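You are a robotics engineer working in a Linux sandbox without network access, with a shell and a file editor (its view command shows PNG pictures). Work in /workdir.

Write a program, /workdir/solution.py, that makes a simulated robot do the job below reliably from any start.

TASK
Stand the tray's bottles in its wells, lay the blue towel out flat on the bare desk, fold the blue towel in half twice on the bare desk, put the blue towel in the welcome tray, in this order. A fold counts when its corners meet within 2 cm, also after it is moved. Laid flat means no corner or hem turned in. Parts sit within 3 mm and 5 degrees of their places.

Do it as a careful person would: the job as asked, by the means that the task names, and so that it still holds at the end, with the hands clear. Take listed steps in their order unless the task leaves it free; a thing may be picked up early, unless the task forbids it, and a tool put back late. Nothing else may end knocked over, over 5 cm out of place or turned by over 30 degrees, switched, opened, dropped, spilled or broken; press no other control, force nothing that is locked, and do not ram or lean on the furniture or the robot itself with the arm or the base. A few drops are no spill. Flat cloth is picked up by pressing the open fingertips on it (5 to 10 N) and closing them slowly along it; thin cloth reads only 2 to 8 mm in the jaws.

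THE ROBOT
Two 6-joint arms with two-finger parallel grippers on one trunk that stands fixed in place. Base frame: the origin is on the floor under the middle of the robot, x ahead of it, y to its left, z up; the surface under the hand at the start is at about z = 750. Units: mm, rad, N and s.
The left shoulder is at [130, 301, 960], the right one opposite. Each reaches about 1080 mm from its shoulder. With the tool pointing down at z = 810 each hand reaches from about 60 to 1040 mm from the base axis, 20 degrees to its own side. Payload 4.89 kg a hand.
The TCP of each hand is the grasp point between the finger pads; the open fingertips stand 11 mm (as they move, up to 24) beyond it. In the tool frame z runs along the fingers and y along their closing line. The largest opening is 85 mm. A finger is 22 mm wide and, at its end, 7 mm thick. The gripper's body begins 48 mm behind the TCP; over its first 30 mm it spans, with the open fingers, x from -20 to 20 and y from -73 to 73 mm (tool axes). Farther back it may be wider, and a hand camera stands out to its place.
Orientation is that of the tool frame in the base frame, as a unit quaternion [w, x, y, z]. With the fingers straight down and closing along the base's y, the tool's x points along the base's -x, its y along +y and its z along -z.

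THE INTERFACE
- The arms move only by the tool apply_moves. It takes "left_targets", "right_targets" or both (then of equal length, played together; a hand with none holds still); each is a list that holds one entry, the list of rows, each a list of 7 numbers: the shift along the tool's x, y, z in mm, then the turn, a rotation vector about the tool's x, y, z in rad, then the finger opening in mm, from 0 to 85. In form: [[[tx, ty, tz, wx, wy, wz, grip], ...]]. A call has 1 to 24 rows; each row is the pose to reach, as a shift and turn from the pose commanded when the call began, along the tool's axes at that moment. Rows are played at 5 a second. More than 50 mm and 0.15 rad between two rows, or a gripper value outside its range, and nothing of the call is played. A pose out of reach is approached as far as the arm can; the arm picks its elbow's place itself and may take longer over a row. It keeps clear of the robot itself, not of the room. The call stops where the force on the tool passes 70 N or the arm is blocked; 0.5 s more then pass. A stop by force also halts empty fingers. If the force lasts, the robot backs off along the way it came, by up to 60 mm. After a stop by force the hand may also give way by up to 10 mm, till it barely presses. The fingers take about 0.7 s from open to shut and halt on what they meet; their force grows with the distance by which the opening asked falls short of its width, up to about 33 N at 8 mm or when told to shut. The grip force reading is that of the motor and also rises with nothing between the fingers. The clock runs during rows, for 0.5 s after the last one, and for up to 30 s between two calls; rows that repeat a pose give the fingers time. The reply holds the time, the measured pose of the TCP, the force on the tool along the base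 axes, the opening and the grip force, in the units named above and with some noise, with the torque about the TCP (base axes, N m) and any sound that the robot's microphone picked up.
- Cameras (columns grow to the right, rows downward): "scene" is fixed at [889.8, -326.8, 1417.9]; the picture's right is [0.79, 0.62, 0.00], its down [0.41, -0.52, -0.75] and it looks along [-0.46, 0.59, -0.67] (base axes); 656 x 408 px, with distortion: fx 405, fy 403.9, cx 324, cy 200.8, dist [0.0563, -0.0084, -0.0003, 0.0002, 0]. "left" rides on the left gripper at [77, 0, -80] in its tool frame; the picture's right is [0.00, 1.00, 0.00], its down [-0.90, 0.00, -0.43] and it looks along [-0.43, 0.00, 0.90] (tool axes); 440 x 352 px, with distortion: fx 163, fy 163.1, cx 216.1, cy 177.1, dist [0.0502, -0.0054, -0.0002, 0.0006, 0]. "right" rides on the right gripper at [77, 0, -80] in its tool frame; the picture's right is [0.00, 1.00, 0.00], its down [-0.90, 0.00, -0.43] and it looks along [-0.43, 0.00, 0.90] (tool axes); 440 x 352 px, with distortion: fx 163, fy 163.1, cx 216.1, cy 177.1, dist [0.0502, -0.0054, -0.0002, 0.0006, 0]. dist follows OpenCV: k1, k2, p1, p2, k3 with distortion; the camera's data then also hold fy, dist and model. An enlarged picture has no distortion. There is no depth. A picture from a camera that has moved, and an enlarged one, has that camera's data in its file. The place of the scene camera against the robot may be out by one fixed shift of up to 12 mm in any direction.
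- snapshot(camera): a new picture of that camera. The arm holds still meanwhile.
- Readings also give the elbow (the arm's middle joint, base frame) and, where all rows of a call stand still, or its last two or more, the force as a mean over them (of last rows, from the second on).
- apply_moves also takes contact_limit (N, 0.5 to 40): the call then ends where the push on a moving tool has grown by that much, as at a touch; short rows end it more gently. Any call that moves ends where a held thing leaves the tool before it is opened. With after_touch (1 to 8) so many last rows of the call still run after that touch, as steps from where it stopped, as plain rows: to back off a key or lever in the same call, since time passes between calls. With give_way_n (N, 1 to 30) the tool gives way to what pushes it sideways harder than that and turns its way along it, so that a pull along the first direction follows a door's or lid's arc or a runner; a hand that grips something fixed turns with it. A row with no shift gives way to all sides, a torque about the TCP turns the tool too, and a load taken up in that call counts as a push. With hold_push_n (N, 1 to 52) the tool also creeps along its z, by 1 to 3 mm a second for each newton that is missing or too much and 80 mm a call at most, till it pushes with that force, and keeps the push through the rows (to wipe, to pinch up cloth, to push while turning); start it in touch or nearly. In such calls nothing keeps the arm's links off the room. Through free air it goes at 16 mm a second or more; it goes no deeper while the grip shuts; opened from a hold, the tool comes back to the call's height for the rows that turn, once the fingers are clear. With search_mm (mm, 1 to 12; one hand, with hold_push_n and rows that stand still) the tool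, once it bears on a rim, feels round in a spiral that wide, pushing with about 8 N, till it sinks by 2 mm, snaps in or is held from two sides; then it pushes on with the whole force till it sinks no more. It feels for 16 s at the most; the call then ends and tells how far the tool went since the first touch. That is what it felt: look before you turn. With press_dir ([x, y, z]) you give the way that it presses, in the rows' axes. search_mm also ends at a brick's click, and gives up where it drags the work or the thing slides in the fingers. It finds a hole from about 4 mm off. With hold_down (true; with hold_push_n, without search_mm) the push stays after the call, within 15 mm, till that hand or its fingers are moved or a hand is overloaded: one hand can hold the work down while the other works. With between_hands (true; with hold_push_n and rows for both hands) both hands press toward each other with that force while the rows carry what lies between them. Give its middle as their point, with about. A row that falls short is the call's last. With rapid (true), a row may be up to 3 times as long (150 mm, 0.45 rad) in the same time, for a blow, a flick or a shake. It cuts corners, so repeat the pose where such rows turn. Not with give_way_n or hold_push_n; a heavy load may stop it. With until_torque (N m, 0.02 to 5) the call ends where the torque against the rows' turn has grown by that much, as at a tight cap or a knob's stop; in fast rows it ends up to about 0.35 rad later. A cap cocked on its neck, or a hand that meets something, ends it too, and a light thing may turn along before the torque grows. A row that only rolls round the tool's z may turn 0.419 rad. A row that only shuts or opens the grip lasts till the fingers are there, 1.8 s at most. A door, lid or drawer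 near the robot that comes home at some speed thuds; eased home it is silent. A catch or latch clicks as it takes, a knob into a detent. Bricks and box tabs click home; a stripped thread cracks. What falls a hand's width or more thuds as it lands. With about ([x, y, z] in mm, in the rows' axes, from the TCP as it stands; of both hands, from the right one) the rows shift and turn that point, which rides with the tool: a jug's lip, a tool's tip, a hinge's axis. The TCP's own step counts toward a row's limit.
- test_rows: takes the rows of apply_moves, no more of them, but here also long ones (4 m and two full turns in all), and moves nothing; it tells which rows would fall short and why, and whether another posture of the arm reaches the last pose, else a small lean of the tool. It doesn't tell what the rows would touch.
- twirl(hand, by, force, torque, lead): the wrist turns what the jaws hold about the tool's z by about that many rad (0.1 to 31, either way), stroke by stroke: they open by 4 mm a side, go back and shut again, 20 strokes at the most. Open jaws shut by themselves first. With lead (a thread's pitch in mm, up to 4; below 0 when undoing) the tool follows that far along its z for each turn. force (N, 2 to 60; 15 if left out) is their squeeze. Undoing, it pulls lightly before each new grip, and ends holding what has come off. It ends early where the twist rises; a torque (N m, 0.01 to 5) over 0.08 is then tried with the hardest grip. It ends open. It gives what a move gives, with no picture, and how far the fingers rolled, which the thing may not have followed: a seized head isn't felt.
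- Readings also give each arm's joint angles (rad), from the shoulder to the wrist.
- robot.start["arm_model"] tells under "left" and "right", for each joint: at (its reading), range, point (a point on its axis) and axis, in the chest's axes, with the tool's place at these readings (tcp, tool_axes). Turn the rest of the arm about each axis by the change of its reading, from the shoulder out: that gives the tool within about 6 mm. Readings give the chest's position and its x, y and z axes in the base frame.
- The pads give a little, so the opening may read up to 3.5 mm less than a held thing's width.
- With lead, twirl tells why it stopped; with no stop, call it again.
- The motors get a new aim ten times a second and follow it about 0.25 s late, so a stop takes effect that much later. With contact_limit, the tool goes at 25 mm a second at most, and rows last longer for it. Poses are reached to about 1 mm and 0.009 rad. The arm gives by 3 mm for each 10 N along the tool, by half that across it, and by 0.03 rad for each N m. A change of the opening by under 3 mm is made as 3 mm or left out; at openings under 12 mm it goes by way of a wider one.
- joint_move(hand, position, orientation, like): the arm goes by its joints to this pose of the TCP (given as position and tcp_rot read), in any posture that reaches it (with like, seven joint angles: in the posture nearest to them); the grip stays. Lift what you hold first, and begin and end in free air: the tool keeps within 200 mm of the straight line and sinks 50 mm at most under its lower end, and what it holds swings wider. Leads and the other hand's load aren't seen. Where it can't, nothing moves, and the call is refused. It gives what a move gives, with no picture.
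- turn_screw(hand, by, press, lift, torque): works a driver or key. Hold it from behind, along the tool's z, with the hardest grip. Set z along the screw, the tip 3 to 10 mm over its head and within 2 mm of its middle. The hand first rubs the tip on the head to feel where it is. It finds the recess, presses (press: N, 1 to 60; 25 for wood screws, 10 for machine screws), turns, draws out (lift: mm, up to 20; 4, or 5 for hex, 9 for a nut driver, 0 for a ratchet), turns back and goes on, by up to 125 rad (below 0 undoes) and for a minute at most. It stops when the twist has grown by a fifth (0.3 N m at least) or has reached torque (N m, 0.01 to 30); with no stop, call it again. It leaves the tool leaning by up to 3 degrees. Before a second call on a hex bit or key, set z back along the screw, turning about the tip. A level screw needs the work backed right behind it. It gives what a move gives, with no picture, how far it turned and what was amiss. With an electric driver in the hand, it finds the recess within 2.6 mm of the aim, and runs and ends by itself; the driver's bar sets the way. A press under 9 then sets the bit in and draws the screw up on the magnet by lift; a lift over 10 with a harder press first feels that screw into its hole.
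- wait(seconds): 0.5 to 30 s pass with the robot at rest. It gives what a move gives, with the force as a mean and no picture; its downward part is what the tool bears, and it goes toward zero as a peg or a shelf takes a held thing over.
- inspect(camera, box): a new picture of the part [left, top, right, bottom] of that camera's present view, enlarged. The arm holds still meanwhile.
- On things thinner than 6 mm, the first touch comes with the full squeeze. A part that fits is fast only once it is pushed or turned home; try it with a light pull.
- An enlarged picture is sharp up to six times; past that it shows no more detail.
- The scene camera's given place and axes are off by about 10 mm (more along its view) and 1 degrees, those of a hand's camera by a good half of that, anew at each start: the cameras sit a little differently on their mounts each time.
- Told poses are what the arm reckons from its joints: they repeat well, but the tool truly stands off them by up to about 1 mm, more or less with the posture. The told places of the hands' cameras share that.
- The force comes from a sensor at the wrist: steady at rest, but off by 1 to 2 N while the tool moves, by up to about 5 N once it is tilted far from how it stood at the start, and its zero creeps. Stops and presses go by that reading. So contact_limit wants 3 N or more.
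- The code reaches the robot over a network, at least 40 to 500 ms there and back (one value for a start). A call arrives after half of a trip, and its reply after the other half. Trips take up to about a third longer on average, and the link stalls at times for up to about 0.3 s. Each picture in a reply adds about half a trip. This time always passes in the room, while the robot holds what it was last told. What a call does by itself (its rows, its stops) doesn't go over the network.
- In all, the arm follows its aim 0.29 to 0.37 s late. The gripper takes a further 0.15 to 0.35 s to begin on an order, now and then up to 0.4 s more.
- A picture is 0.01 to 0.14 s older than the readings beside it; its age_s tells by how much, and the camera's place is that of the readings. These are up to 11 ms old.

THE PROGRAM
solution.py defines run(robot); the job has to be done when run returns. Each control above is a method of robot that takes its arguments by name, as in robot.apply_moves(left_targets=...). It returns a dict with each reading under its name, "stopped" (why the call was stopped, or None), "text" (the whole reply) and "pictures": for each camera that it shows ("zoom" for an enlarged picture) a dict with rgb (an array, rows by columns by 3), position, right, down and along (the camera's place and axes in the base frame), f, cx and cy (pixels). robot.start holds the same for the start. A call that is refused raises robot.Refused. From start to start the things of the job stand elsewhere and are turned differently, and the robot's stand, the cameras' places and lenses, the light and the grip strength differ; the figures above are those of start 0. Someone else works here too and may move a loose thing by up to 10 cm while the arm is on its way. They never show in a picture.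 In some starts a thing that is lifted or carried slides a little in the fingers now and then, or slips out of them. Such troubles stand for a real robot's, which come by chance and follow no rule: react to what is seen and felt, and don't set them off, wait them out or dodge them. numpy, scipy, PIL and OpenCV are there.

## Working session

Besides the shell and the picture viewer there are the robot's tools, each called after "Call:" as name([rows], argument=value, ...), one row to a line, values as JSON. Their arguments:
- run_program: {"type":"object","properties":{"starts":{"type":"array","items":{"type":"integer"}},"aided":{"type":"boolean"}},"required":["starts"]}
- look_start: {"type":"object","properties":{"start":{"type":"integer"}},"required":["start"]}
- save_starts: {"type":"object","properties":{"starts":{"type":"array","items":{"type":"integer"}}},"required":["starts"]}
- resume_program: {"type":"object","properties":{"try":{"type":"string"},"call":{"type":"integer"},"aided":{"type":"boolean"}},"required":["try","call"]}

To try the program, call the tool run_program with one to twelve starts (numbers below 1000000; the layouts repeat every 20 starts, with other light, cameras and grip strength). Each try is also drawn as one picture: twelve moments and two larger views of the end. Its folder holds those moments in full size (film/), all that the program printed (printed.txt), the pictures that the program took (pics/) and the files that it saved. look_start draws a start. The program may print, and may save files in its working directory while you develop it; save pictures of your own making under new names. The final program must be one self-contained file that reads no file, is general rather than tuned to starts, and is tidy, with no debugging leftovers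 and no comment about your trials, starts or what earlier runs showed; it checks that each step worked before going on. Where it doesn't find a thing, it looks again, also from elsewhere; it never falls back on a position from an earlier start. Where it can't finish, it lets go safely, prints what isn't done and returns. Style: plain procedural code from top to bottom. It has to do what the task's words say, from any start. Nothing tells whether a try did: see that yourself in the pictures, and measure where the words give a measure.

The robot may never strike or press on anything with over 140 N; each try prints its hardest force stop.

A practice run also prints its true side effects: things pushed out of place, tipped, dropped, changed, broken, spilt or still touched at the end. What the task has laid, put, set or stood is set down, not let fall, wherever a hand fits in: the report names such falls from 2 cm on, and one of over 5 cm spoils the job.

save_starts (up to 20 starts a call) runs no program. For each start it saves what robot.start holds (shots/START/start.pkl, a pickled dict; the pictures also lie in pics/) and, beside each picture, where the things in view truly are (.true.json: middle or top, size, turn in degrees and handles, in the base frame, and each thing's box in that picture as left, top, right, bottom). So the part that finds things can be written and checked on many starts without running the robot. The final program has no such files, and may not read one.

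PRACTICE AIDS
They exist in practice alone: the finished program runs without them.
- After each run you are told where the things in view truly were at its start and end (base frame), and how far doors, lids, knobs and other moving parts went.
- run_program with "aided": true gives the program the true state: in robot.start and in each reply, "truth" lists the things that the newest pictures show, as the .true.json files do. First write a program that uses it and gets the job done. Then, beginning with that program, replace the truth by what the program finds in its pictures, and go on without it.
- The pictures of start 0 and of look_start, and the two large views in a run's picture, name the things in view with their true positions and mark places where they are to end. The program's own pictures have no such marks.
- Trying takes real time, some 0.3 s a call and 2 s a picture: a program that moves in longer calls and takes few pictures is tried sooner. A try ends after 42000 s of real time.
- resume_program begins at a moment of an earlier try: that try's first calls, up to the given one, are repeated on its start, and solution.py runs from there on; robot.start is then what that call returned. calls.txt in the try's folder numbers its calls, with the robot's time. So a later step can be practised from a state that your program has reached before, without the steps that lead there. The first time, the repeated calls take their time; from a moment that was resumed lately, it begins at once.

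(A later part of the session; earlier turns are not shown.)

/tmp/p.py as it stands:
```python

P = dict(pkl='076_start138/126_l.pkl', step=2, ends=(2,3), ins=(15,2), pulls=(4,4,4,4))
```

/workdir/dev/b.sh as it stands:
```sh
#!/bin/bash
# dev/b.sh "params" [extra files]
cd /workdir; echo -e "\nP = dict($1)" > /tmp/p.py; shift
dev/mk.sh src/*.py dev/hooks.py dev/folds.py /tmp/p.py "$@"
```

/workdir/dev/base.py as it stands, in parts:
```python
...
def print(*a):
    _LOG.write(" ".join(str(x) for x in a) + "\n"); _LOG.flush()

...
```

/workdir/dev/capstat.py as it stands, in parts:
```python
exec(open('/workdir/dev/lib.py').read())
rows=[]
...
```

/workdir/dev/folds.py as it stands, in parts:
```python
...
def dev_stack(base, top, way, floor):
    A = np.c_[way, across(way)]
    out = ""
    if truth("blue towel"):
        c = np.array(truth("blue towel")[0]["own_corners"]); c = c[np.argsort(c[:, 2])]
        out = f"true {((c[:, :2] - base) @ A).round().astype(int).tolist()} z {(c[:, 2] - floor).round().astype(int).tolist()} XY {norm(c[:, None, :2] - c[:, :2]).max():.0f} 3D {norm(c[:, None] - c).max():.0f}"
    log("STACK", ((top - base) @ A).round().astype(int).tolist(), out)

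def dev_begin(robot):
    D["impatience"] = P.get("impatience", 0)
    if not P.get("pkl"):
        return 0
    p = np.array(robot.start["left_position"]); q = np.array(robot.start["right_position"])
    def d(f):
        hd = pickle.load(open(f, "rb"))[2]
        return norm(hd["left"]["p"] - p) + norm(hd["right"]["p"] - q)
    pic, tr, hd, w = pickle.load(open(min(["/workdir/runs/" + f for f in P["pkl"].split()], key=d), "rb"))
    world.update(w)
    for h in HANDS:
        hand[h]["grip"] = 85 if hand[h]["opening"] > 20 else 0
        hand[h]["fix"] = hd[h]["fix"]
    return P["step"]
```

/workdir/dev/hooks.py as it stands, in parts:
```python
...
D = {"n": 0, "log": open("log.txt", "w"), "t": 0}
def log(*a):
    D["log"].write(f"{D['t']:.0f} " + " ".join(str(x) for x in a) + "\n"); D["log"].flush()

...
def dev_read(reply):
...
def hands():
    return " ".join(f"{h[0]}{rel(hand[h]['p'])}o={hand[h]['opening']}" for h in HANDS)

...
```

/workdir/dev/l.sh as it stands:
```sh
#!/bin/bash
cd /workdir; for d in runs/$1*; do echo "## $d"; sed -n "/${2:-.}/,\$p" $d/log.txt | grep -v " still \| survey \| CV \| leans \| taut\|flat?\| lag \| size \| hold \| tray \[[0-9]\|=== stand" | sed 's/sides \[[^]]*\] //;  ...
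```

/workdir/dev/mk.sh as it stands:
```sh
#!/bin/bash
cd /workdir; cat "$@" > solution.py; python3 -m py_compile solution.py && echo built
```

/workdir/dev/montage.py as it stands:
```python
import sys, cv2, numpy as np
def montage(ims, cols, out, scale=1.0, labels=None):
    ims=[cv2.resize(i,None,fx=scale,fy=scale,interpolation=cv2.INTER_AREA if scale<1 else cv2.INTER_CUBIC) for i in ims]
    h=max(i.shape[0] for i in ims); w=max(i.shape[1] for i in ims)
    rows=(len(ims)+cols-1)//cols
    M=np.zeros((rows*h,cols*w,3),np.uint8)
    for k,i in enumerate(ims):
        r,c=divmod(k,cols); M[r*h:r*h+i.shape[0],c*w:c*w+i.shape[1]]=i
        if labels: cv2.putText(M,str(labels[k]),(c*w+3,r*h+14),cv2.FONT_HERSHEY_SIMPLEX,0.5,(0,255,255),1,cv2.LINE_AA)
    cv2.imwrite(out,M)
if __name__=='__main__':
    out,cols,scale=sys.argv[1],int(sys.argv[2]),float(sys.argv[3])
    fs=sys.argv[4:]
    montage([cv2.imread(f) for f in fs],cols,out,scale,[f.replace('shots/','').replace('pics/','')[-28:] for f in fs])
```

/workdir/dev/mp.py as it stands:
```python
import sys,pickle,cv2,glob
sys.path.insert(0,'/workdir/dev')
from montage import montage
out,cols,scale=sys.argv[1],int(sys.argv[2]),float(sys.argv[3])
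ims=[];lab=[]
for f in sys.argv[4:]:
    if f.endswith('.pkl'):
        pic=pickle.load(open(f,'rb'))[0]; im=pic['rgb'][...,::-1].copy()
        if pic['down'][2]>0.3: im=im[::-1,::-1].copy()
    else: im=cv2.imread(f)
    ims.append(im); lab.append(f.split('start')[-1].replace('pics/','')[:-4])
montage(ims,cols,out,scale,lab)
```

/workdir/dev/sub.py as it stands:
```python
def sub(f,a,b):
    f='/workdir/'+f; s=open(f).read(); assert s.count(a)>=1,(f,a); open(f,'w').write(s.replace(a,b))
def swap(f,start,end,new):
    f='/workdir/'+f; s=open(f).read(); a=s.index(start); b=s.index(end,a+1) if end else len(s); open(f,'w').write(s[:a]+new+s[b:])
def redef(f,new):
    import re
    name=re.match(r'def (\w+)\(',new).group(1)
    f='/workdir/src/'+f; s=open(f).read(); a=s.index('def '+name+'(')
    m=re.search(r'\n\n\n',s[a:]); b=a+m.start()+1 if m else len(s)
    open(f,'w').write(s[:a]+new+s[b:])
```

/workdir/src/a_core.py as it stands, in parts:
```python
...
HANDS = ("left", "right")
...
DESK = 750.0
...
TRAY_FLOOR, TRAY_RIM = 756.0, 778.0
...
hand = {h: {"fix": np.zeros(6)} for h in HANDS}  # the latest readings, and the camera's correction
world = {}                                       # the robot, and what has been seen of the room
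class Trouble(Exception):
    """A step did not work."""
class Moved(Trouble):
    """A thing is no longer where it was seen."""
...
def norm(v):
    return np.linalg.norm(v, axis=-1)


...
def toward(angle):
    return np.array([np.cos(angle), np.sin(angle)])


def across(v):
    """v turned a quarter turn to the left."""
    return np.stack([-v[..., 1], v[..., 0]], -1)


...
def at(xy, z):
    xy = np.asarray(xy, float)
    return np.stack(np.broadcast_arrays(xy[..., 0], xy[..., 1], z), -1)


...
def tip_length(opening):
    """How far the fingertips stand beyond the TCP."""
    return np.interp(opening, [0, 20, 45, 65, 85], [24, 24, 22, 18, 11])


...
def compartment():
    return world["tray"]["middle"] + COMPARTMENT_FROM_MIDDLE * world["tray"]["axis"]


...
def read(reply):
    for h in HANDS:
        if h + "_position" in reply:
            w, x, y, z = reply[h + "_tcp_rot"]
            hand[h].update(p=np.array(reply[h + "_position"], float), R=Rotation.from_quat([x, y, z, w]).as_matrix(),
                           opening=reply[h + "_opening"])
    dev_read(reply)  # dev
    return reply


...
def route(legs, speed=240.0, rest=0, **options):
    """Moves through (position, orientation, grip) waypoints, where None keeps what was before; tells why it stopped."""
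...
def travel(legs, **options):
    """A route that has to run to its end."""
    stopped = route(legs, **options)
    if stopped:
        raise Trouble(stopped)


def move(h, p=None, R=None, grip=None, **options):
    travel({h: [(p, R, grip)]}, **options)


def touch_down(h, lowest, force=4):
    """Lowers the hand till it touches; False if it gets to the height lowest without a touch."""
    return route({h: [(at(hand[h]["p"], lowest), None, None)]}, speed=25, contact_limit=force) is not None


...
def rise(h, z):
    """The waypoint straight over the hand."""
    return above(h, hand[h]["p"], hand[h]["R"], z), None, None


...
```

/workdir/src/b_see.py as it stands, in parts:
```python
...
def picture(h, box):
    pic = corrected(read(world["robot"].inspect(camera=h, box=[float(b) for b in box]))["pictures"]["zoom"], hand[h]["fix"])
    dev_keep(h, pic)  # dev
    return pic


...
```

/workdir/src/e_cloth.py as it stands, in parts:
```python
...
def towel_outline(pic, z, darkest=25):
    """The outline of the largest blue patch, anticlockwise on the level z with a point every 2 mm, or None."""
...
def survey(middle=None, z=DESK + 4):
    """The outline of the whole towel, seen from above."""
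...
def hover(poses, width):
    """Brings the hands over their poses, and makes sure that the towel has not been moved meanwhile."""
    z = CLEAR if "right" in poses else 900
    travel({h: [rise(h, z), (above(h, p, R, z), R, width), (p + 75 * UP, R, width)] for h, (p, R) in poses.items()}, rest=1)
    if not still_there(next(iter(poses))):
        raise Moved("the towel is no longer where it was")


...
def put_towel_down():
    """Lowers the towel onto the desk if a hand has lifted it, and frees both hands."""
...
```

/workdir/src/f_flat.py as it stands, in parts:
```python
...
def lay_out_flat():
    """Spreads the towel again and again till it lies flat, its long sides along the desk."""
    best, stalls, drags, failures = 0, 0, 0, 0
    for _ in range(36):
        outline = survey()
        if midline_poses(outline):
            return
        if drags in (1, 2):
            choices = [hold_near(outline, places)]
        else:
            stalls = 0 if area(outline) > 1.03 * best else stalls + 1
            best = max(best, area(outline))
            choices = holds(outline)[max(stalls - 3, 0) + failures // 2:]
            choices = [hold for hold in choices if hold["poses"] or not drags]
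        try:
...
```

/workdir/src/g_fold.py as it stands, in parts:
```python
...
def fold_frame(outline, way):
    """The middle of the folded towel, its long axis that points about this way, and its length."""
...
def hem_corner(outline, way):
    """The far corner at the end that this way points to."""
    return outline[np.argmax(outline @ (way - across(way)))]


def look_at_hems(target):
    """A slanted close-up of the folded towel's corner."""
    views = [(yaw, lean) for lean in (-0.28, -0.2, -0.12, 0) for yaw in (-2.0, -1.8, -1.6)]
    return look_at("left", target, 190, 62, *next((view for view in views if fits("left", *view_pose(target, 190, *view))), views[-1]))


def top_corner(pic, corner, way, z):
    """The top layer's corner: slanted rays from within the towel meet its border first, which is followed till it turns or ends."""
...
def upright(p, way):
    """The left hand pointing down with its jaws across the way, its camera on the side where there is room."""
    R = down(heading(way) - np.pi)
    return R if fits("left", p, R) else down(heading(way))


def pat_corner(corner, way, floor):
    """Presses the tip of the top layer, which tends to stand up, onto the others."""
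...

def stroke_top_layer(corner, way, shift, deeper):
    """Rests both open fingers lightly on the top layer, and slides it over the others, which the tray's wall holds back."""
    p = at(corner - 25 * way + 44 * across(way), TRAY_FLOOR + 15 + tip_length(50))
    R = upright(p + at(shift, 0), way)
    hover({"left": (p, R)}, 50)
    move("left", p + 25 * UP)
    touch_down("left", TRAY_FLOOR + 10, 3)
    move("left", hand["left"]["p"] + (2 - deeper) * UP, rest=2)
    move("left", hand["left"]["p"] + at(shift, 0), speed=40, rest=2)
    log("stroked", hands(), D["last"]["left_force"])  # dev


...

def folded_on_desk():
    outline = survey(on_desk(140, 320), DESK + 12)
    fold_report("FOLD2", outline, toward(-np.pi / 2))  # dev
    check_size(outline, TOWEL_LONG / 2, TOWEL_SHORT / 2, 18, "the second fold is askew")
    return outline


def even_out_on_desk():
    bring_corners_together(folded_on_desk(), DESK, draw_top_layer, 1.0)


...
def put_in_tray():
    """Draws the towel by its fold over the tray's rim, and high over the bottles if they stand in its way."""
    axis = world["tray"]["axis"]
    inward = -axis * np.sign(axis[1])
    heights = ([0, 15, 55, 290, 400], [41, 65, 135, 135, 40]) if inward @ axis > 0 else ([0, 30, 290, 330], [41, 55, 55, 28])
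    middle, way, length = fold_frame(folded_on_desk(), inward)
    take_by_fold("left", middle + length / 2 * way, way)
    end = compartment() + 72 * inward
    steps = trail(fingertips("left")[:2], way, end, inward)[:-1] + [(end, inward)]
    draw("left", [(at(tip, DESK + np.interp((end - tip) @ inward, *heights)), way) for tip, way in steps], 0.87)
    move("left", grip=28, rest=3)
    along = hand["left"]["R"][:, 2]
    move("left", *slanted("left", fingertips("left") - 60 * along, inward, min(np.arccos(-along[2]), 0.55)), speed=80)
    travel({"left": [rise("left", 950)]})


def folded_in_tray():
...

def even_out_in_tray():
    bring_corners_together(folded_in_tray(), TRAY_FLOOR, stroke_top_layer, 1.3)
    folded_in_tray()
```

```bash
cd /workdir && cp -r src dev/src_078 && cat > /tmp/e.py <<'EOF'
import sys; sys.path.insert(0,'/workdir/dev')
from sub import *
swap('src/g_fold.py','def stroke_top_layer(','def folded_on_desk(','''def stroke(point, width, way, shift, deeper):
    """Rests the fingers lightly on the layer at this point, and slides it over the others, which the tray's wall holds back."""
    p = at(point, TRAY_FLOOR + 15 + tip_length(width))
    R = upright(p + at(shift, 0), way)
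    hover({"left": (p, R)}, width)
    move("left", p + 25 * UP)
    touch_down("left", TRAY_FLOOR + 10, 3)
    move("left", hand["left"]["p"] + (2 - deeper) * UP, rest=2)
    move("left", hand["left"]["p"] + at(shift, 0), speed=40, rest=2)
    log("stroked", width, shift.round(), deeper, hands(), D["last"]["left_force"])  # dev


def stroke_top_layer(corner, way, shift, deeper):
    stroke(corner - 25 * way + 44 * across(way), 50, way, shift, deeper)


def layer_corners(outline, floor):
    """The corner of the lower layers, that of the top layer, and the way from the last fold to them."""
    way = fold_frame(outline, toward(np.pi / 2))[1]
    corner = hem_corner(outline, way)
    pic = look_at_hems(at(corner - 20 * way + 15 * across(way), floor + 20))
    log("CV", "desk" if floor == DESK else "tray", D["n"] - 1, *np.round(corner, 1), *np.round(way, 4), floor + 20)  # dev
    seen = towel_outline(pic, floor + 4, 8)
    if seen is None or norm(hem_corner(seen, way) - corner) > 32:
        raise Moved("the towel is no longer where it was")
    corner = hem_corner(seen, way)
    top = top_corner(pic, corner, way, floor + 26)
    dev_stack(corner, top, way, floor)  # dev
    return corner, top, way


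def bring_corners_together(look, floor, shift_top_layer, gain):
    """Brings the top layer up to the corner of the others: it runs round the outside of the fold, and so lags behind."""
    gap, deeper = np.inf, 0.0
    for attempt in range(14):
        corner, top, way = layer_corners(look(), floor)
        shift = corner + 4 * across(way) - top
        if norm(shift) < np.interp(attempt, [4, 10], [7.5, 16]):
            return pat_corner(top, way, floor)
        if norm(shift) > gap - 3:
            deeper = min(deeper + 0.8, 1.6)
        gap = norm(shift)
        shift_top_layer(top, way, shift * min(gain, 25 / gap), deeper)
    raise Trouble("the towel's corners do not meet")


''')
sub('src/g_fold.py','bring_corners_together(folded_on_desk(), DESK','bring_corners_together(folded_on_desk, DESK')
swap('src/g_fold.py','def even_out_in_tray(',None,'''def advance_third_layer():
    """Strokes the layer under the top one forward, which lags a good half as far; the top layer rides on it."""
    corner, top, way = layer_corners(folded_in_tray(), TRAY_FLOOR)
    bare = 0.45 * (corner - top) @ way
    for deeper in (0, 0.8, 1.6):
        lag = (corner - top) @ way - bare
        if lag < 6 or bare < 9:
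            return
        stroke(top + 13 * way + 24 * across(way), 0, way, lag * way, deeper)
        corner, top, way = layer_corners(folded_in_tray(), TRAY_FLOOR)


def even_out_in_tray():
    advance_third_layer()
    bring_corners_together(folded_in_tray, TRAY_FLOOR, stroke_top_layer, 1.3)
    folded_in_tray()
''')
sub('src/a_core.py','''    dev_read(reply)  # dev
''','''    world["time"] = reply.get("t", world.get("time"))
    dev_read(reply)  # dev
''')
sub('src/a_core.py','''
UP = np''','''PATIENCE = 4000.0  # s; after that the towel is not spread anew

UP = np''')
sub('src/f_flat.py','''    for _ in range(36):
        outline = survey()''','''    for _ in range(36):
        if world["time"] > PATIENCE:
            break
        outline = survey()''')
sub('dev/folds.py','''    D["impatience"]''','''    globals()["PATIENCE"] = P.get("patience", PATIENCE)
    D["impatience"]''')
EOF
python3 /tmp/e.py && dev/b.sh "pkl='076_start137/203_r.pkl', step=9, impatience=8"
```

```text
built
```

Call:
resume_program(try="076_start137", call=203, aided=true)

```text
start 137: the program ran to its end; ended at 591 s after 78 calls; force stops 0; side effects: none; picture: runs/079_start137/film.png
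truly, at the start (base frame, mm): welcome tray middle [580.0, 159.0, 764.0], turned 94.0 degrees; mouthwash bottle middle [607.0, 55.0, 798.0], turned 94.0 degrees; mouthwash bottle middle [557.0, 124.0, 798.0], turned 94.0 degrees; mouthwash bottle middle [592.0, 199.0, 798.0], turned 94.0 degrees; blue towel middle [618.0, 460.0, 771.0], its own corners [[625.0, 508.0, 753.0], [696.0, 398.0, 753.0], [622.0, 340.0, 755.0], [516.0, 547.0, 753.0]], 29% lying open; bare desk top [665.0, 294.0, 750.0], turned -90.0 degrees; welcome tray top [582.0, 126.0, 756.0], turned 94.0 degrees; white box middle [863.0, 50.0, 825.0], turned -93.0 degrees
truly, at the end (base frame, mm): welcome tray middle [580.0, 159.0, 764.0], turned 94.0 degrees; mouthwash bottle middle [507.0, 286.0, 798.0], turned 100.0 degrees; mouthwash bottle middle [571.0, 291.0, 798.0], turned 101.0 degrees; mouthwash bottle middle [635.0, 294.0, 798.0], turned 85.0 degrees; blue towel middle [584.0, 142.0, 769.0], its own corners [[652.0, 237.0, 759.0], [646.0, 241.0, 777.0], [649.0, 234.0, 771.0], [650.0, 251.0, 764.0]], 25% lying open; bare desk top [665.0, 294.0, 750.0], turned -90.0 degrees; welcome tray top [582.0, 126.0, 756.0], turned 94.0 degrees; white box middle [863.0, 50.0, 825.0], turned -93.0 degrees
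Done.
```

```bash
cd /workdir; dev/l.sh 079 "===" 170
```

```text
## runs/079_start137
445 === even_out_in_tray 0
453 TRAY call 3 len 219 widths [148, 146, 145] area 0.262 along [-11, -20, 7, 25] across [1, 0, 0, -1] XY 45 3D 47 z [9, 15, 21, 27]
453 in tray [[-112.0, -70.0], [86.0, -70.0], [102.0, 63.0], [-115.0, 75.0]]
458 STACK [-41, 0] true [[-7, -2], [2, -1], [-25, -1], [-43, 0]] z [3, 9, 15, 21] XY 45 3D 47
467 stroked 0 [-1. 22.] 0 l[186,-135,791]o=0.0 [0.4, -0.8, -0.5]
471 TRAY call 13 len 218 widths [147, 147, 148] area 0.264 along [-9, -22, 6, 24] across [1, 0, 1, -2] XY 46 3D 48 z [9, 14, 21, 27]
471 in tray [[-112.0, -70.0], [87.0, -69.0], [99.0, 66.0], [-119.0, 75.0]]
475 STACK [-41, 0] true [[-11, -3], [2, -1], [-26, -2], [-44, 1]] z [3, 8, 15, 21] XY 46 3D 48
485 stroked 0 [-1. 23.] 0.8 l[185,-132,791]o=0.0 [0.1, -1.7, -0.1]
489 TRAY call 23 len 214 widths [146, 145, 150] area 0.258 along [-4, -17, 1, 20] across [2, 1, 0, -2] XY 38 3D 40 z [9, 14, 21, 27]
489 in tray [[-112.0, -69.0], [83.0, -68.0], [94.0, 68.0], [-119.0, 75.0]]
493 STACK [-33, 1] true [[-11, -2], [2, -1], [-17, 0], [-36, 2]] z [3, 8, 15, 21] XY 38 3D 40
503 stroked 0 [-1. 15.] 1.6 l[184,-132,792]o=0.0 [0.2, -1.3, -0.5]
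507 TRAY call 33 len 214 widths [146, 146, 150] area 0.258 along [-4, -17, 1, 21] across [2, 1, -1, -2] XY 38 3D 40 z [9, 14, 21, 27]
507 in tray [[-112.0, -70.0], [83.0, -69.0], [95.0, 68.0], [-119.0, 75.0]]
511 STACK [-34, 1] true [[-11, -3], [2, -1], [-16, 1], [-36, 2]] z [3, 8, 15, 21] XY 38 3D 40
516 TRAY call 37 len 214 widths [146, 145, 150] area 0.258 along [-4, -17, 1, 21] across [2, 1, -1, -2] XY 38 3D 40 z [9, 14, 21, 27]
516 in tray [[-112.0, -69.0], [83.0, -68.0], [94.0, 69.0], [-119.0, 75.0]]
520 STACK [-34, 1] true [[-11, -3], [2, -1], [-16, 1], [-36, 1]] z [3, 8, 15, 21] XY 38 3D 40
530 stroked 50 [-3. 25.] 0.0 l[164,-161,795]o=50.0 [0.3, -1.2, 0.8]
534 TRAY call 47 len 208 widths [147, 145, 152] area 0.253 along [-1, -14, 2, 12] across [2, 1, -1, -2] XY 26 3D 30 z [9, 14, 21, 28]
534 in tray [[-112.0, -70.0], [80.0, -69.0], [87.0, 70.0], [-119.0, 75.0]]
538 STACK [-23, 2] true [[-11, -3], [2, -1], [-14, 1], [-24, 2]] z [3, 8, 15, 22] XY 26 3D 30
548 stroked 50 [-4. 25.] 0.0 l[163,-151,796]o=50.0 [0.6, -0.7, 0.3]
552 TRAY call 57 len 202 widths [146, 145, 154] area 0.246 along [2, -12, 4, 5] across [3, 1, 0, -4] XY 17 3D 23 z [9, 14, 21, 29]
552 in tray [[-112.0, -71.0], [78.0, -69.0], [81.0, 70.0], [-120.0, 75.0]]
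556 STACK [-14, 4] true [[-12, -2], [2, -1], [-13, 1], [-14, 4]] z [3, 8, 15, 23] XY 17 3D 23
566 stroked 50 [-1. 18.] 0.0 l[163,-148,795]o=50.0 [0.7, -1.6, 0.3]
570 TRAY call 67 len 200 widths [146, 145, 154] area 0.242 along [4, -10, 6, 0] across [3, 2, -1, -4] XY 16 3D 20 z [9, 14, 21, 27]
570 in tray [[-112.0, -71.0], [78.0, -68.0], [78.0, 69.0], [-120.0, 75.0]]
574 STACK [-6, 4] true [[-12, -2], [2, -1], [-14, 2], [-7, 6]] z [3, 8, 15, 21] XY 16 3D 20
588 TRAY call 77 len 200 widths [147, 145, 154] area 0.243 along [4, -10, 7, 0] across [3, 1, -1, -3] XY 17 3D 19 z [9, 14, 21, 27]
588 in tray [[-112.0, -71.0], [78.0, -68.0], [78.0, 70.0], [-120.0, 75.0]]
```

```bash
cd /workdir && cat > dev/r_stroke.py <<'EOF'

def rest_force():
    move("left", rest=3)
    return np.array(D["last"]["left_force"])

def run(robot):
    world["robot"] = robot
    read(robot.start)
    dev_begin(robot)
    for a, c, width, length, force in P["seq"]:
        corner, top, way = layer_corners(survey(compartment(), TRAY_FLOOR + 12), TRAY_FLOOR)
        p = at(top + a * way + c * across(way), TRAY_FLOOR + 15 + tip_length(width))
        shift = length * way
        R = upright(p + at(shift, 0), way)
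        travel({"left": [rise("left", 880), (at(p, 880), R, width)]})
        move("left", p + 18 * UP)
        f0 = rest_force()
        touch_down("left", TRAY_FLOOR + 10, 3)
        f1 = rest_force() - f0; z1 = hand["left"]["p"][2]
        if P.get("hp"):
            route({"left": [(None, None, None)]}, rest=4, hold_push_n=force)
            f2 = np.array(D["last"]["left_force"]) - f0; z2 = hand["left"]["p"][2]
            route({"left": [(hand["left"]["p"] + at(shift, 0), None, None)]}, speed=30, rest=2, hold_push_n=force)
        else:
            move("left", hand["left"]["p"] + force * UP, rest=3)
            f2 = np.array(D["last"]["left_force"]) - f0; z2 = hand["left"]["p"][2]
            move("left", hand["left"]["p"] + at(shift, 0), speed=40, rest=3)
        log("stroked", (a, c, width, length, force), "f0", f0.round(1), "touch", f1.round(1), round(z1, 1), "set", f2.round(1), round(z2, 1), "end", (D["last"]["left_force"] - f0).round(1), round(hand["left"]["p"][2], 1))
    layer_corners(folded_in_tray(), TRAY_FLOOR)
EOF
dev/b.sh "pkl='076_start137/203_r.pkl', step=9, seq=[(13,24,0,22,0),(13,24,0,15,0),(-25,44,50,22,1)]" dev/r_stroke.py
```

```text
built
```

Call:
resume_program(try="076_start137", call=203, aided=true)

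```text
start 137: the program ran to its end; ended at 520 s after 38 calls; force stops 0; side effects: none; picture: runs/080_start137/film.png
truly, at the start (base frame, mm): welcome tray middle [580.0, 159.0, 764.0], turned 94.0 degrees; mouthwash bottle middle [607.0, 55.0, 798.0], turned 94.0 degrees; mouthwash bottle middle [557.0, 124.0, 798.0], turned 94.0 degrees; mouthwash bottle middle [592.0, 199.0, 798.0], turned 94.0 degrees; blue towel middle [618.0, 460.0, 771.0], its own corners [[625.0, 508.0, 753.0], [696.0, 398.0, 753.0], [622.0, 340.0, 755.0], [516.0, 547.0, 753.0]], 29% lying open; bare desk top [665.0, 294.0, 750.0], turned -90.0 degrees; welcome tray top [582.0, 126.0, 756.0], turned 94.0 degrees; white box middle [863.0, 50.0, 825.0], turned -93.0 degrees
truly, at the end (base frame, mm): welcome tray middle [580.0, 159.0, 764.0], turned 94.0 degrees; mouthwash bottle middle [507.0, 286.0, 798.0], turned 100.0 degrees; mouthwash bottle middle [571.0, 291.0, 798.0], turned 101.0 degrees; mouthwash bottle middle [635.0, 294.0, 798.0], turned 85.0 degrees; blue towel middle [585.0, 140.0, 768.0], its own corners [[652.0, 237.0, 759.0], [648.0, 224.0, 778.0], [647.0, 240.0, 771.0], [649.0, 253.0, 762.0]], 26% lying open; bare desk top [665.0, 294.0, 750.0], turned -90.0 degrees; welcome tray top [582.0, 126.0, 756.0], turned 94.0 degrees; white box middle [863.0, 50.0, 825.0], turned -93.0 degrees; thick USB cable middle [970.0, 266.0, 759.0]
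```

```bash
cd /workdir; dev/l.sh 080 . 190; dev/b.sh "pkl='076_start137/203_r.pkl', step=9, seq=[(-25,44,50,25,-1),(-25,44,50,20,-1)]" dev/r_stroke.py
```

```text
## runs/080_start137
457 STACK [-40, 0] true [[-7, -2], [2, -1], [-25, -1], [-43, 0]] z [3, 9, 15, 21] XY 45 3D 47
470 stroked (13, 24, 0, 22, 0) f0 [ 0.7  0.3 -0.4] touch [-1.1 -0.7  2.4] 789.9 set [-0.9 -0.9  2.5] 789.9 end [ 0.  -0.6  1.3] 789.5
478 STACK [-39, 1] true [[-12, -3], [3, 0], [-22, 0], [-42, 2]] z [3, 7, 15, 21] XY 45 3D 47
490 stroked (13, 24, 0, 15, 0) f0 [-0.2 -0.2 -0.4] touch [0.3 0.3 1.3] 790.5 set [0.5 0.1 1.5] 790.5 end [ 0.5 -1.1  1.2] 790.6
499 STACK [-34, 2] true [[-12, -2], [4, 0], [-16, 1], [-36, 3]] z [3, 7, 15, 21] XY 40 3D 42
511 stroked (-25, 44, 50, 22, 1) f0 [ 0.5 -0.3 -0.9] touch [-0.5  0.5  3. ] 793.0 set [1.1 1.5 1.9] 793.7 end [ 0.2 -1.5  2.8] 793.5
515 TRAY call 36 len 213 widths [146, 145, 151] area 0.254 along [2, -14, -2, 14] across [3, 1, -2, -2] XY 29 3D 33 z [9, 12, 21, 28]
515 in tray [[-112.0, -70.0], [80.0, -66.0], [84.0, 70.0], [-122.0, 74.0]]
519 STACK [-23, 2] true [[-12, -2], [4, 0], [-9, 2], [-25, 2]] z [3, 6, 15, 22] XY 29 3D 33
built
```

Call:
resume_program(try="076_start137", call=203, aided=true)

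```text
start 137: the program ran to its end; ended at 500 s after 27 calls; force stops 0; side effects: none; picture: runs/081_start137/film.png
truly, at the start (base frame, mm): welcome tray middle [580.0, 159.0, 764.0], turned 94.0 degrees; mouthwash bottle middle [607.0, 55.0, 798.0], turned 94.0 degrees; mouthwash bottle middle [557.0, 124.0, 798.0], turned 94.0 degrees; mouthwash bottle middle [592.0, 199.0, 798.0], turned 94.0 degrees; blue towel middle [618.0, 460.0, 771.0], its own corners [[625.0, 508.0, 753.0], [696.0, 398.0, 753.0], [622.0, 340.0, 755.0], [516.0, 547.0, 753.0]], 29% lying open; bare desk top [665.0, 294.0, 750.0], turned -90.0 degrees; welcome tray top [582.0, 126.0, 756.0], turned 94.0 degrees; white box middle [863.0, 50.0, 825.0], turned -93.0 degrees
truly, at the end (base frame, mm): welcome tray middle [580.0, 159.0, 764.0], turned 94.0 degrees; mouthwash bottle middle [507.0, 286.0, 798.0], turned 100.0 degrees; mouthwash bottle middle [571.0, 291.0, 798.0], turned 101.0 degrees; mouthwash bottle middle [635.0, 294.0, 798.0], turned 85.0 degrees; blue towel middle [585.0, 143.0, 768.0], its own corners [[652.0, 238.0, 759.0], [648.0, 234.0, 779.0], [649.0, 237.0, 772.0], [649.0, 254.0, 763.0]], 27% lying open; bare desk top [665.0, 294.0, 750.0], turned -90.0 degrees; welcome tray top [582.0, 126.0, 756.0], turned 94.0 degrees; white box middle [863.0, 50.0, 825.0], turned -93.0 degrees; thick USB cable middle [970.0, 266.0, 759.0]
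```

```bash
cd /workdir; dev/l.sh 081 . 190
```

```text
## runs/081_start137
459 STACK [-40, 1] true [[-6, -1], [3, -1], [-24, -1], [-42, 1]] z [3, 9, 15, 21] XY 45 3D 47
471 stroked (-25, 44, 50, 25, -1) f0 [ 0.8  0.  -0.4] touch [-0.6 -0.2  1.9] 793.0 set [-0.8  0.   2.1] 792.8 end [-1.4 -2.9  2.2] 792.6
480 STACK [-27, 0] true [[-11, -3], [6, 0], [-12, 0], [-29, 0]] z [3, 8, 16, 22] XY 35 3D 38
492 stroked (-25, 44, 50, 20, -1) f0 [ 0.6  0.2 -0.2] touch [-0.5  0.2  1.7] 792.9 set [-0.9  0.1  2.9] 791.9 end [ 0.  -4.3  2.5] 792.5
495 TRAY call 25 len 209 widths [147, 145, 152] area 0.254 along [3, -13, 4, 7] across [2, 0, -1, -2] XY 20 3D 26 z [9, 13, 22, 29]
495 in tray [[-113.0, -70.0], [77.0, -68.0], [81.0, 73.0], [-123.0, 74.0]]
500 STACK [-15, 2] true [[-11, -3], [5, -1], [-12, 0], [-15, 1]] z [3, 7, 16, 23] XY 20 3D 26
```

```bash
cd /workdir && cat > /tmp/e.py <<'EOF'
import sys; sys.path.insert(0,'/workdir/dev')
from sub import *
swap('src/g_fold.py','def stroke(','def layer_corners(','''def stroke_top_layer(corner, way, shift, deeper):
    """Slides the top layer over the others, which the tray's wall holds back; a long stroke is firm, to take the next layer along."""
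    p = at(corner - 25 * way + 44 * across(way), TRAY_FLOOR + 15 + tip_length(50))
    R = upright(p + at(shift, 0), way)
    hover({"left": (p, R)}, 50)
    move("left", p + 25 * UP)
    touch_down("left", TRAY_FLOOR + 10, 3)
    move("left", hand["left"]["p"] + (-1 if norm(shift) > 24 else 1.6 - deeper) * UP, rest=2)
    move("left", hand["left"]["p"] + at(shift, 0), speed=40, rest=2)
    log("stroked", shift.round(), deeper, hands(), D["last"]["left_force"])  # dev


''')
swap('src/g_fold.py','def advance_third_layer(','def even_out_in_tray(','')
sub('src/g_fold.py','    advance_third_layer()\n','')
sub('src/g_fold.py','''    heights = ([0, 15, 55, 290, 400], [41, 65, 135, 135, 40]) if inward @ axis > 0 else ([0, 30, 290, 330], [41, 55, 55, 28])
''','''    over_bottles = inward @ axis > 0
    heights = ([0, 15, 55, 290, 400], [41, 65, 135, 135, 40]) if over_bottles else ([0, 30, 290, 330], [41, 55, 55, 28])
''')
sub('src/g_fold.py','compartment() + 72 * inward','compartment() + (67 if over_bottles else 63) * inward')
EOF
python3 /tmp/e.py && python3 dev/sv.py view/a.png 3 runs/076_start130/170_l.pkl runs/071_start127/318_l.pkl runs/076_start138/126_l.pkl && ls runs/076_start130/*_l.pkl runs/076_start138/{0,1}??_l.pkl | sed 's/.*start//' | tr '\n' ' '
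```

```text
130/016_l.pkl 130/018_l.pkl 130/020_l.pkl 130/022_l.pkl 130/024_l.pkl 130/030_l.pkl 130/093_l.pkl 130/095_l.pkl 130/114_l.pkl 130/116_l.pkl 130/133_l.pkl 130/135_l.pkl 130/152_l.pkl 130/154_l.pkl 130/170_l.pkl 130/172_l.pkl 130/174_l.pkl 130/190_l.pkl 130/192_l.pkl 130/201_l.pkl 130/203_l.pkl 130/205_l.pkl 130/213_l.pkl 130/215_l.pkl 130/223_l.pkl 130/225_l.pkl 130/233_l.pkl 130/235_l.pkl 130/243_l.pkl 130/245_l.pkl 130/253_l.pkl 130/255_l.pkl 130/265_l.pkl 130/267_l.pkl 130/283_l.pkl 130/285_l.pkl 130/287_l.pkl 130/293_l.pkl 130/295_l.pkl 130/302_l.pkl 138/016_l.pkl 138/018_l.pkl 138/020_l.pkl 138/022_l.pkl 138/024_l.pkl 138/031_l.pkl 138/085_l.pkl 138/088_l.pkl 138/108_l.pkl 138/110_l.pkl 138/126_l.pkl 138/128_l.pkl 138/145_l.pkl 138/147_l.pkl 138/164_l.pkl 138/167_l.pkl 138/183_l.pkl 138/185_l.pkl 
```

```bash
cd /workdir && python3 dev/mp.py view/a.png 2 1.0 runs/076_start130/170_l.pkl runs/071_start127/318_l.pkl runs/076_start138/126_l.pkl runs/076_start138/164_l.pkl && python3 -c "
import cv2; print(cv2.imread('/workdir/view/a.png').shape)"
```

```text
(702, 880, 3)
```

View /workdir/view/a.png

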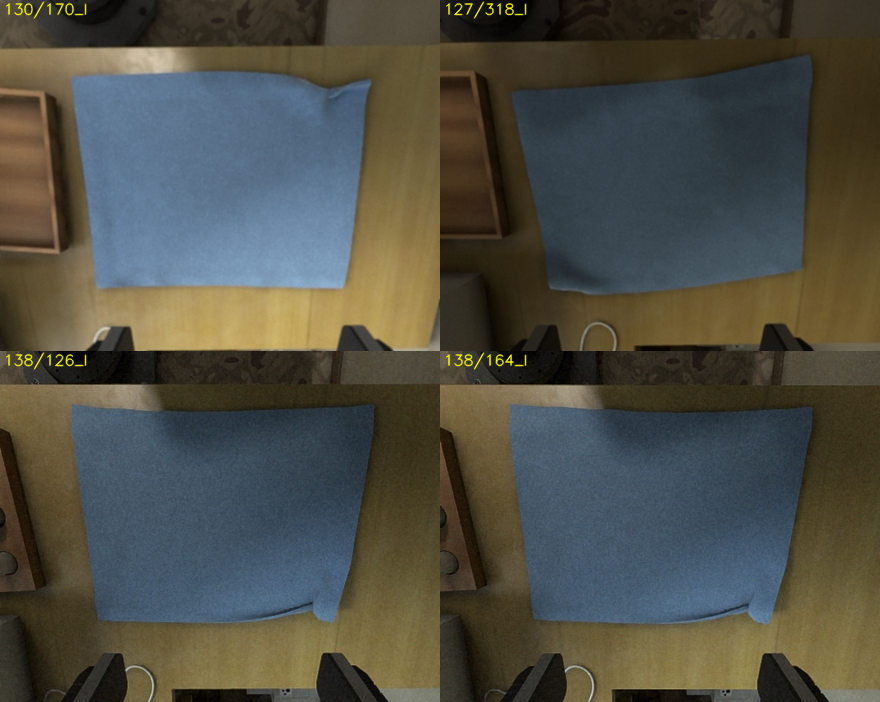

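```bash
cd /workdir && cat dev/r_knot.py; cat runs/078*/log.txt | cut -c1-220; for s in 130 138; do dev/l.sh 076_start$s "=== lay" 170 | head -8; grep "pinch\|taut" runs/076_start$s/log.txt | head -6 | cut -c1-200; done
```

```text
def closeups(p, views=((0, 0.26), (-1.57, -0.2))):
    for yaw, lean in views:
        look_at("left", at(p, 760), 170, 60, yaw, lean)

def begin(robot):
    world["robot"] = robot
    read(robot.start)
    for h in HANDS:
        hand[h]["grip"] = 85
    dev_begin(robot)

def run(robot):
    begin(robot)
    outline = survey()
    c = np.array(truth("blue towel")[0]["own_corners"])[:, :2]
    a, b = c[P["ends"][0]], c[P["ends"][1]]
    along = unit(b - a)
    pts = np.array([a + P["ins"][0] * along, b - P["ins"][1] * along]) + P.get("deep", 24) * across(along)
    poses = pair_poses(*pts, 36, 1.3)
    pinch(poses, 36)
    hang_taut()
    for f in P["pulls"]:
        p0 = hand["left"]["p"]
        r = route({"left": [(p0 + [0, 60, 0], None, None)]}, speed=10, contact_limit=f)
        log("pull", f, r is not None, hands(), D["last"]["left_force"], D["last"]["right_force"])
        read(robot.wait(seconds=1))
        picture("left", [60, 0, 380, 256]); log(D["last"].get("left_force"), towel_truth())
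        if min(hand[h]["opening"] for h in HANDS) < 1.2:
            return
    move("left", hand["right"]["p"] + [0, 372, 0])
    lay_toward_robot()
    lies_flat(survey())
287 survey 113 open 0.96 top 784 [[22,425,753],[22,36,754],[316,33,753],[311,396,783]]
293 flat? [390. 296. 377. 298.] 11 0.964
293 still 0
302 pinch l[286,393,779]o=4.1 r[292,45,799]o=36.4
309 pinch l[286,393,779]o=4.1 r[292,46,780]o=4.1
319 taut 352 l[90,412,1090]o=4.1 r[88,40,1089]o=4.1 open 0.09 top 1089 [[102,431,813],[97,36,810],[102,32,1059],[91,418,1073]]
321 pull 4 True l[90,418,1089]o=4.1 r[87,42,1090]o=4.1 [-0.5, -2.7, -0.8] [0.8, 3.4, -0.9]
322 None open 0.07 top 1088 [[91,434,813],[94,40,810],[101,35,1060],[91,423,1073]]
325 pull 4 True l[90,423,1089]o=4.1 r[87,45,1090]o=4.1 [-1.0, -3.2, -1.1] [0.1, 4.5, -0.5]
326 None open 0.07 top 1088 [[91,437,813],[94,44,810],[101,39,1061],[91,428,1073]]
329 pull 4 True l[90,426,1089]o=4.1 r[87,47,1090]o=4.1 [-0.4, -3.8, -0.3] [0.3, 4.8, -0.8]
330 None open 0.07 top 1088 [[90,439,813],[94,47,811],[100,41,1061],[91,431,1073]]
332 pull 4 True l[90,429,1090]o=4.1 r[87,49,1090]o=4.1 [-1.7, -4.3, -0.8] [0.4, 4.8, -0.7]
334 None open 0.07 top 1088 [[90,442,814],[94,49,811],[100,44,1061],[91,434,1073]]
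358 survey 114 open 0.95 top 800 [[313,434,753],[308,36,753],[13,41,753],[77,392,800]]
358 flat? [401. 261. 381. 295.] 15 0.969
## runs/076_start130
164 === lay_out_flat 90
172 spread False 74 [[191,31],[101,229]] stalls 0
238 spread True 967 [[57,405],[81,38]] stalls 0
294 spread True 975 [[45,405],[45,45]] stalls 1
349 spread True 933 [[49,397],[47,39]] stalls 2
407 === first_fold 170
448 === second_fold 187
188 pinch l[99,233,784]o=5.6 r[191,31,798]o=42.4
202 pinch l[99,233,784]o=5.6 r[191,31,780]o=5.2
216 taut 225 l[91,375,1091]o=5.2 r[87,41,1090]o=3.2 open 0.11 top 1080 [[91,400,797],[124,27,826],[85,48,1034],[101,427,1064]]
254 pinch l[57,405,780]o=4.4 r[81,39,798]o=36.4
266 pinch l[57,405,781]o=4.4 r[81,39,780]o=5.6
271 taut 366 l[90,408,1090]o=4.0 r[87,39,1090]o=5.6 open 0.12 top 1078 [[82,420,1051],[77,33,1051],[99,31,811],[89,409,814]]
## runs/076_start138
148 === lay_out_flat 82
155 spread False 61 [[197,79],[102,265]] stalls 0
227 spread True 961 [[46,382],[105,20]] stalls 0
285 spread True 975 [[46,407],[46,47]] stalls 0
342 spread True 974 [[46,405],[46,46]] stalls 1
399 spread True 976 [[47,405],[46,43]] stalls 2
461 spread False 836 [[83,378],[66,37]] stalls 3
177 pinch l[98,271,785]o=6.5 r[197,79,798]o=41.5
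189 pinch l[98,271,785]o=6.5 r[197,79,786]o=6.5
205 taut 209 l[90,375,1090]o=5.4 r[87,40,1090]o=6.1 open 0.1 top 1081 [[90,386,792],[135,23,850],[100,44,1050],[86,428,1062]]
247 pinch l[47,383,782]o=5.1 r[104,20,798]o=36.0
258 pinch l[47,382,782]o=5.1 r[104,20,781]o=5.4
263 taut 367 l[90,409,1090]o=5.1 r[87,38,1089]o=5.1 open 0.14 top 1078 [[83,426,1048],[83,34,1047],[108,35,813],[127,379,819]]
```

```bash
cd /workdir && python3 - <<'EOF'
import sys; sys.path.insert(0,'/workdir/dev')
from sub import *
swap('dev/r_knot.py','    for f in P["pulls"]:','    move("left", hand["right"]','''    for i in range(P["n"]):
        move("left", hand["left"]["p"] + [0, 7, 0], speed=20, rest=3)
        f = D["last"]["left_force"]
        log("pull", hands(), f, D["last"]["right_force"])
        if i % 2 == 0:
            picture("left", [60, 0, 380, 256])
        if min(hand[h]["opening"] for h in HANDS) < 1.2:
            put_towel_down(); survey()
            return
        if norm(f) > P["most"]:
            break
''')
sub('dev/r_knot.py','+ [0, 372, 0])','+ [0, 372, 0], speed=40)')
EOF
dev/b.sh "pkl='076_start138/126_l.pkl', step=2, ends=(2,3), ins=(15,2), deep=20, n=12, most=25" dev/r_knot.py
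```

```text
built
```

Call:
resume_program(try="076_start138", call=126, aided=true)

```text
start 138: the program ran to its end; ended at 370 s after 38 calls; force stops 0; side effects: none; picture: runs/082_start138/film.png
truly, at the start (base frame, mm): welcome tray middle [558.0, -6.0, 764.0], turned 93.0 degrees; mouthwash bottle middle [583.0, -110.0, 798.0], turned 93.0 degrees; mouthwash bottle middle [534.0, -40.0, 798.0], turned 93.0 degrees; mouthwash bottle middle [571.0, 34.0, 798.0], turned 93.0 degrees; blue towel middle [585.0, 377.0, 771.0], its own corners [[588.0, 424.0, 753.0], [656.0, 312.0, 753.0], [591.0, 261.0, 754.0], [476.0, 460.0, 753.0]], 28% lying open; bare desk top [615.0, 194.0, 750.0], turned -90.0 degrees; welcome tray top [559.0, -39.0, 756.0], turned 93.0 degrees; white box middle [812.0, -50.0, 825.0], turned -93.0 degrees
truly, at the end (base frame, mm): welcome tray middle [558.0, -6.0, 764.0], turned 93.0 degrees; mouthwash bottle middle [486.0, 121.0, 798.0], turned 98.0 degrees; mouthwash bottle middle [550.0, 125.0, 798.0], turned 98.0 degrees; mouthwash bottle middle [614.0, 129.0, 798.0], turned 84.0 degrees; blue towel middle [562.0, 441.0, 753.0], its own corners [[707.0, 636.0, 753.0], [705.0, 239.0, 753.0], [411.0, 258.0, 759.0], [438.0, 620.0, 787.0]], 97% lying open; bare desk top [615.0, 194.0, 750.0], turned -90.0 degrees; welcome tray top [559.0, -39.0, 756.0], turned 93.0 degrees
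```

```bash
cd /workdir; cat runs/082*/log.txt | cut -c1-200; ls runs/082*/
```

```text
287 survey 113 open 0.96 top 784 [[22,425,753],[22,36,754],[316,33,753],[311,396,783]]
293 flat? [390. 296. 377. 298.] 11 0.964
293 still 0
303 pinch l[290,393,780]o=3.7 r[296,44,799]o=36.4
315 lag [5]
316 pinch l[290,393,780]o=3.7 r[296,44,780]o=5.1
326 taut 345 l[90,410,1090]o=3.7 r[87,40,1089]o=3.1 open 0.08 top 1089 [[101,434,810],[93,37,795],[90,29,1062],[91,416,1078]]
328 pull l[90,416,1090]o=3.7 r[87,41,1089]o=3.1 [-1.0, -3.1, -0.2] [0.3, 3.9, -1.1]
330 pull l[90,422,1089]o=3.7 r[87,42,1089]o=3.1 [-0.8, -6.7, 0.2] [0.3, 7.0, -1.0]
332 pull l[90,428,1090]o=3.7 r[87,43,1090]o=3.1 [-1.4, -9.1, -0.7] [0.3, 10.4, -1.0]
335 pull l[90,434,1089]o=3.7 r[86,44,1090]o=3.1 [-0.9, -12.5, 0.0] [0.1, 13.7, -0.8]
336 pull l[90,440,1089]o=3.7 r[86,45,1090]o=3.1 [-0.4, -18.4, -0.7] [0.3, 18.4, -0.4]
339 pull l[90,446,1089]o=3.7 r[86,47,1090]o=3.1 [-1.1, -23.2, -1.2] [0.3, 23.9, -0.1]
341 pull l[90,450,1088]o=3.7 r[86,48,1090]o=3.1 [-1.9, -27.8, -0.8] [0.5, 28.8, -0.1]
343 lag [7]
358 lag [3, 5]
365 lag [5]
370 survey 114 open 0.97 top 787 [[315,430,753],[313,33,753],[19,52,759],[46,414,787]]
370 flat? [400. 282. 377. 297.] 7 0.968
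002_l.pkl
004_l.pkl
018_l.pkl
021_l.pkl
024_l.pkl
027_l.pkl
038_l.pkl
calls.txt
film
film.png
log.txt
pics
printed.txt
solution.py
```

```bash
cd /workdir && python3 dev/mp.py view/a.png 3 1.0 runs/082*/{004,018,021,024,027,038}_l.pkl && echo ok
```

```text
ok
```

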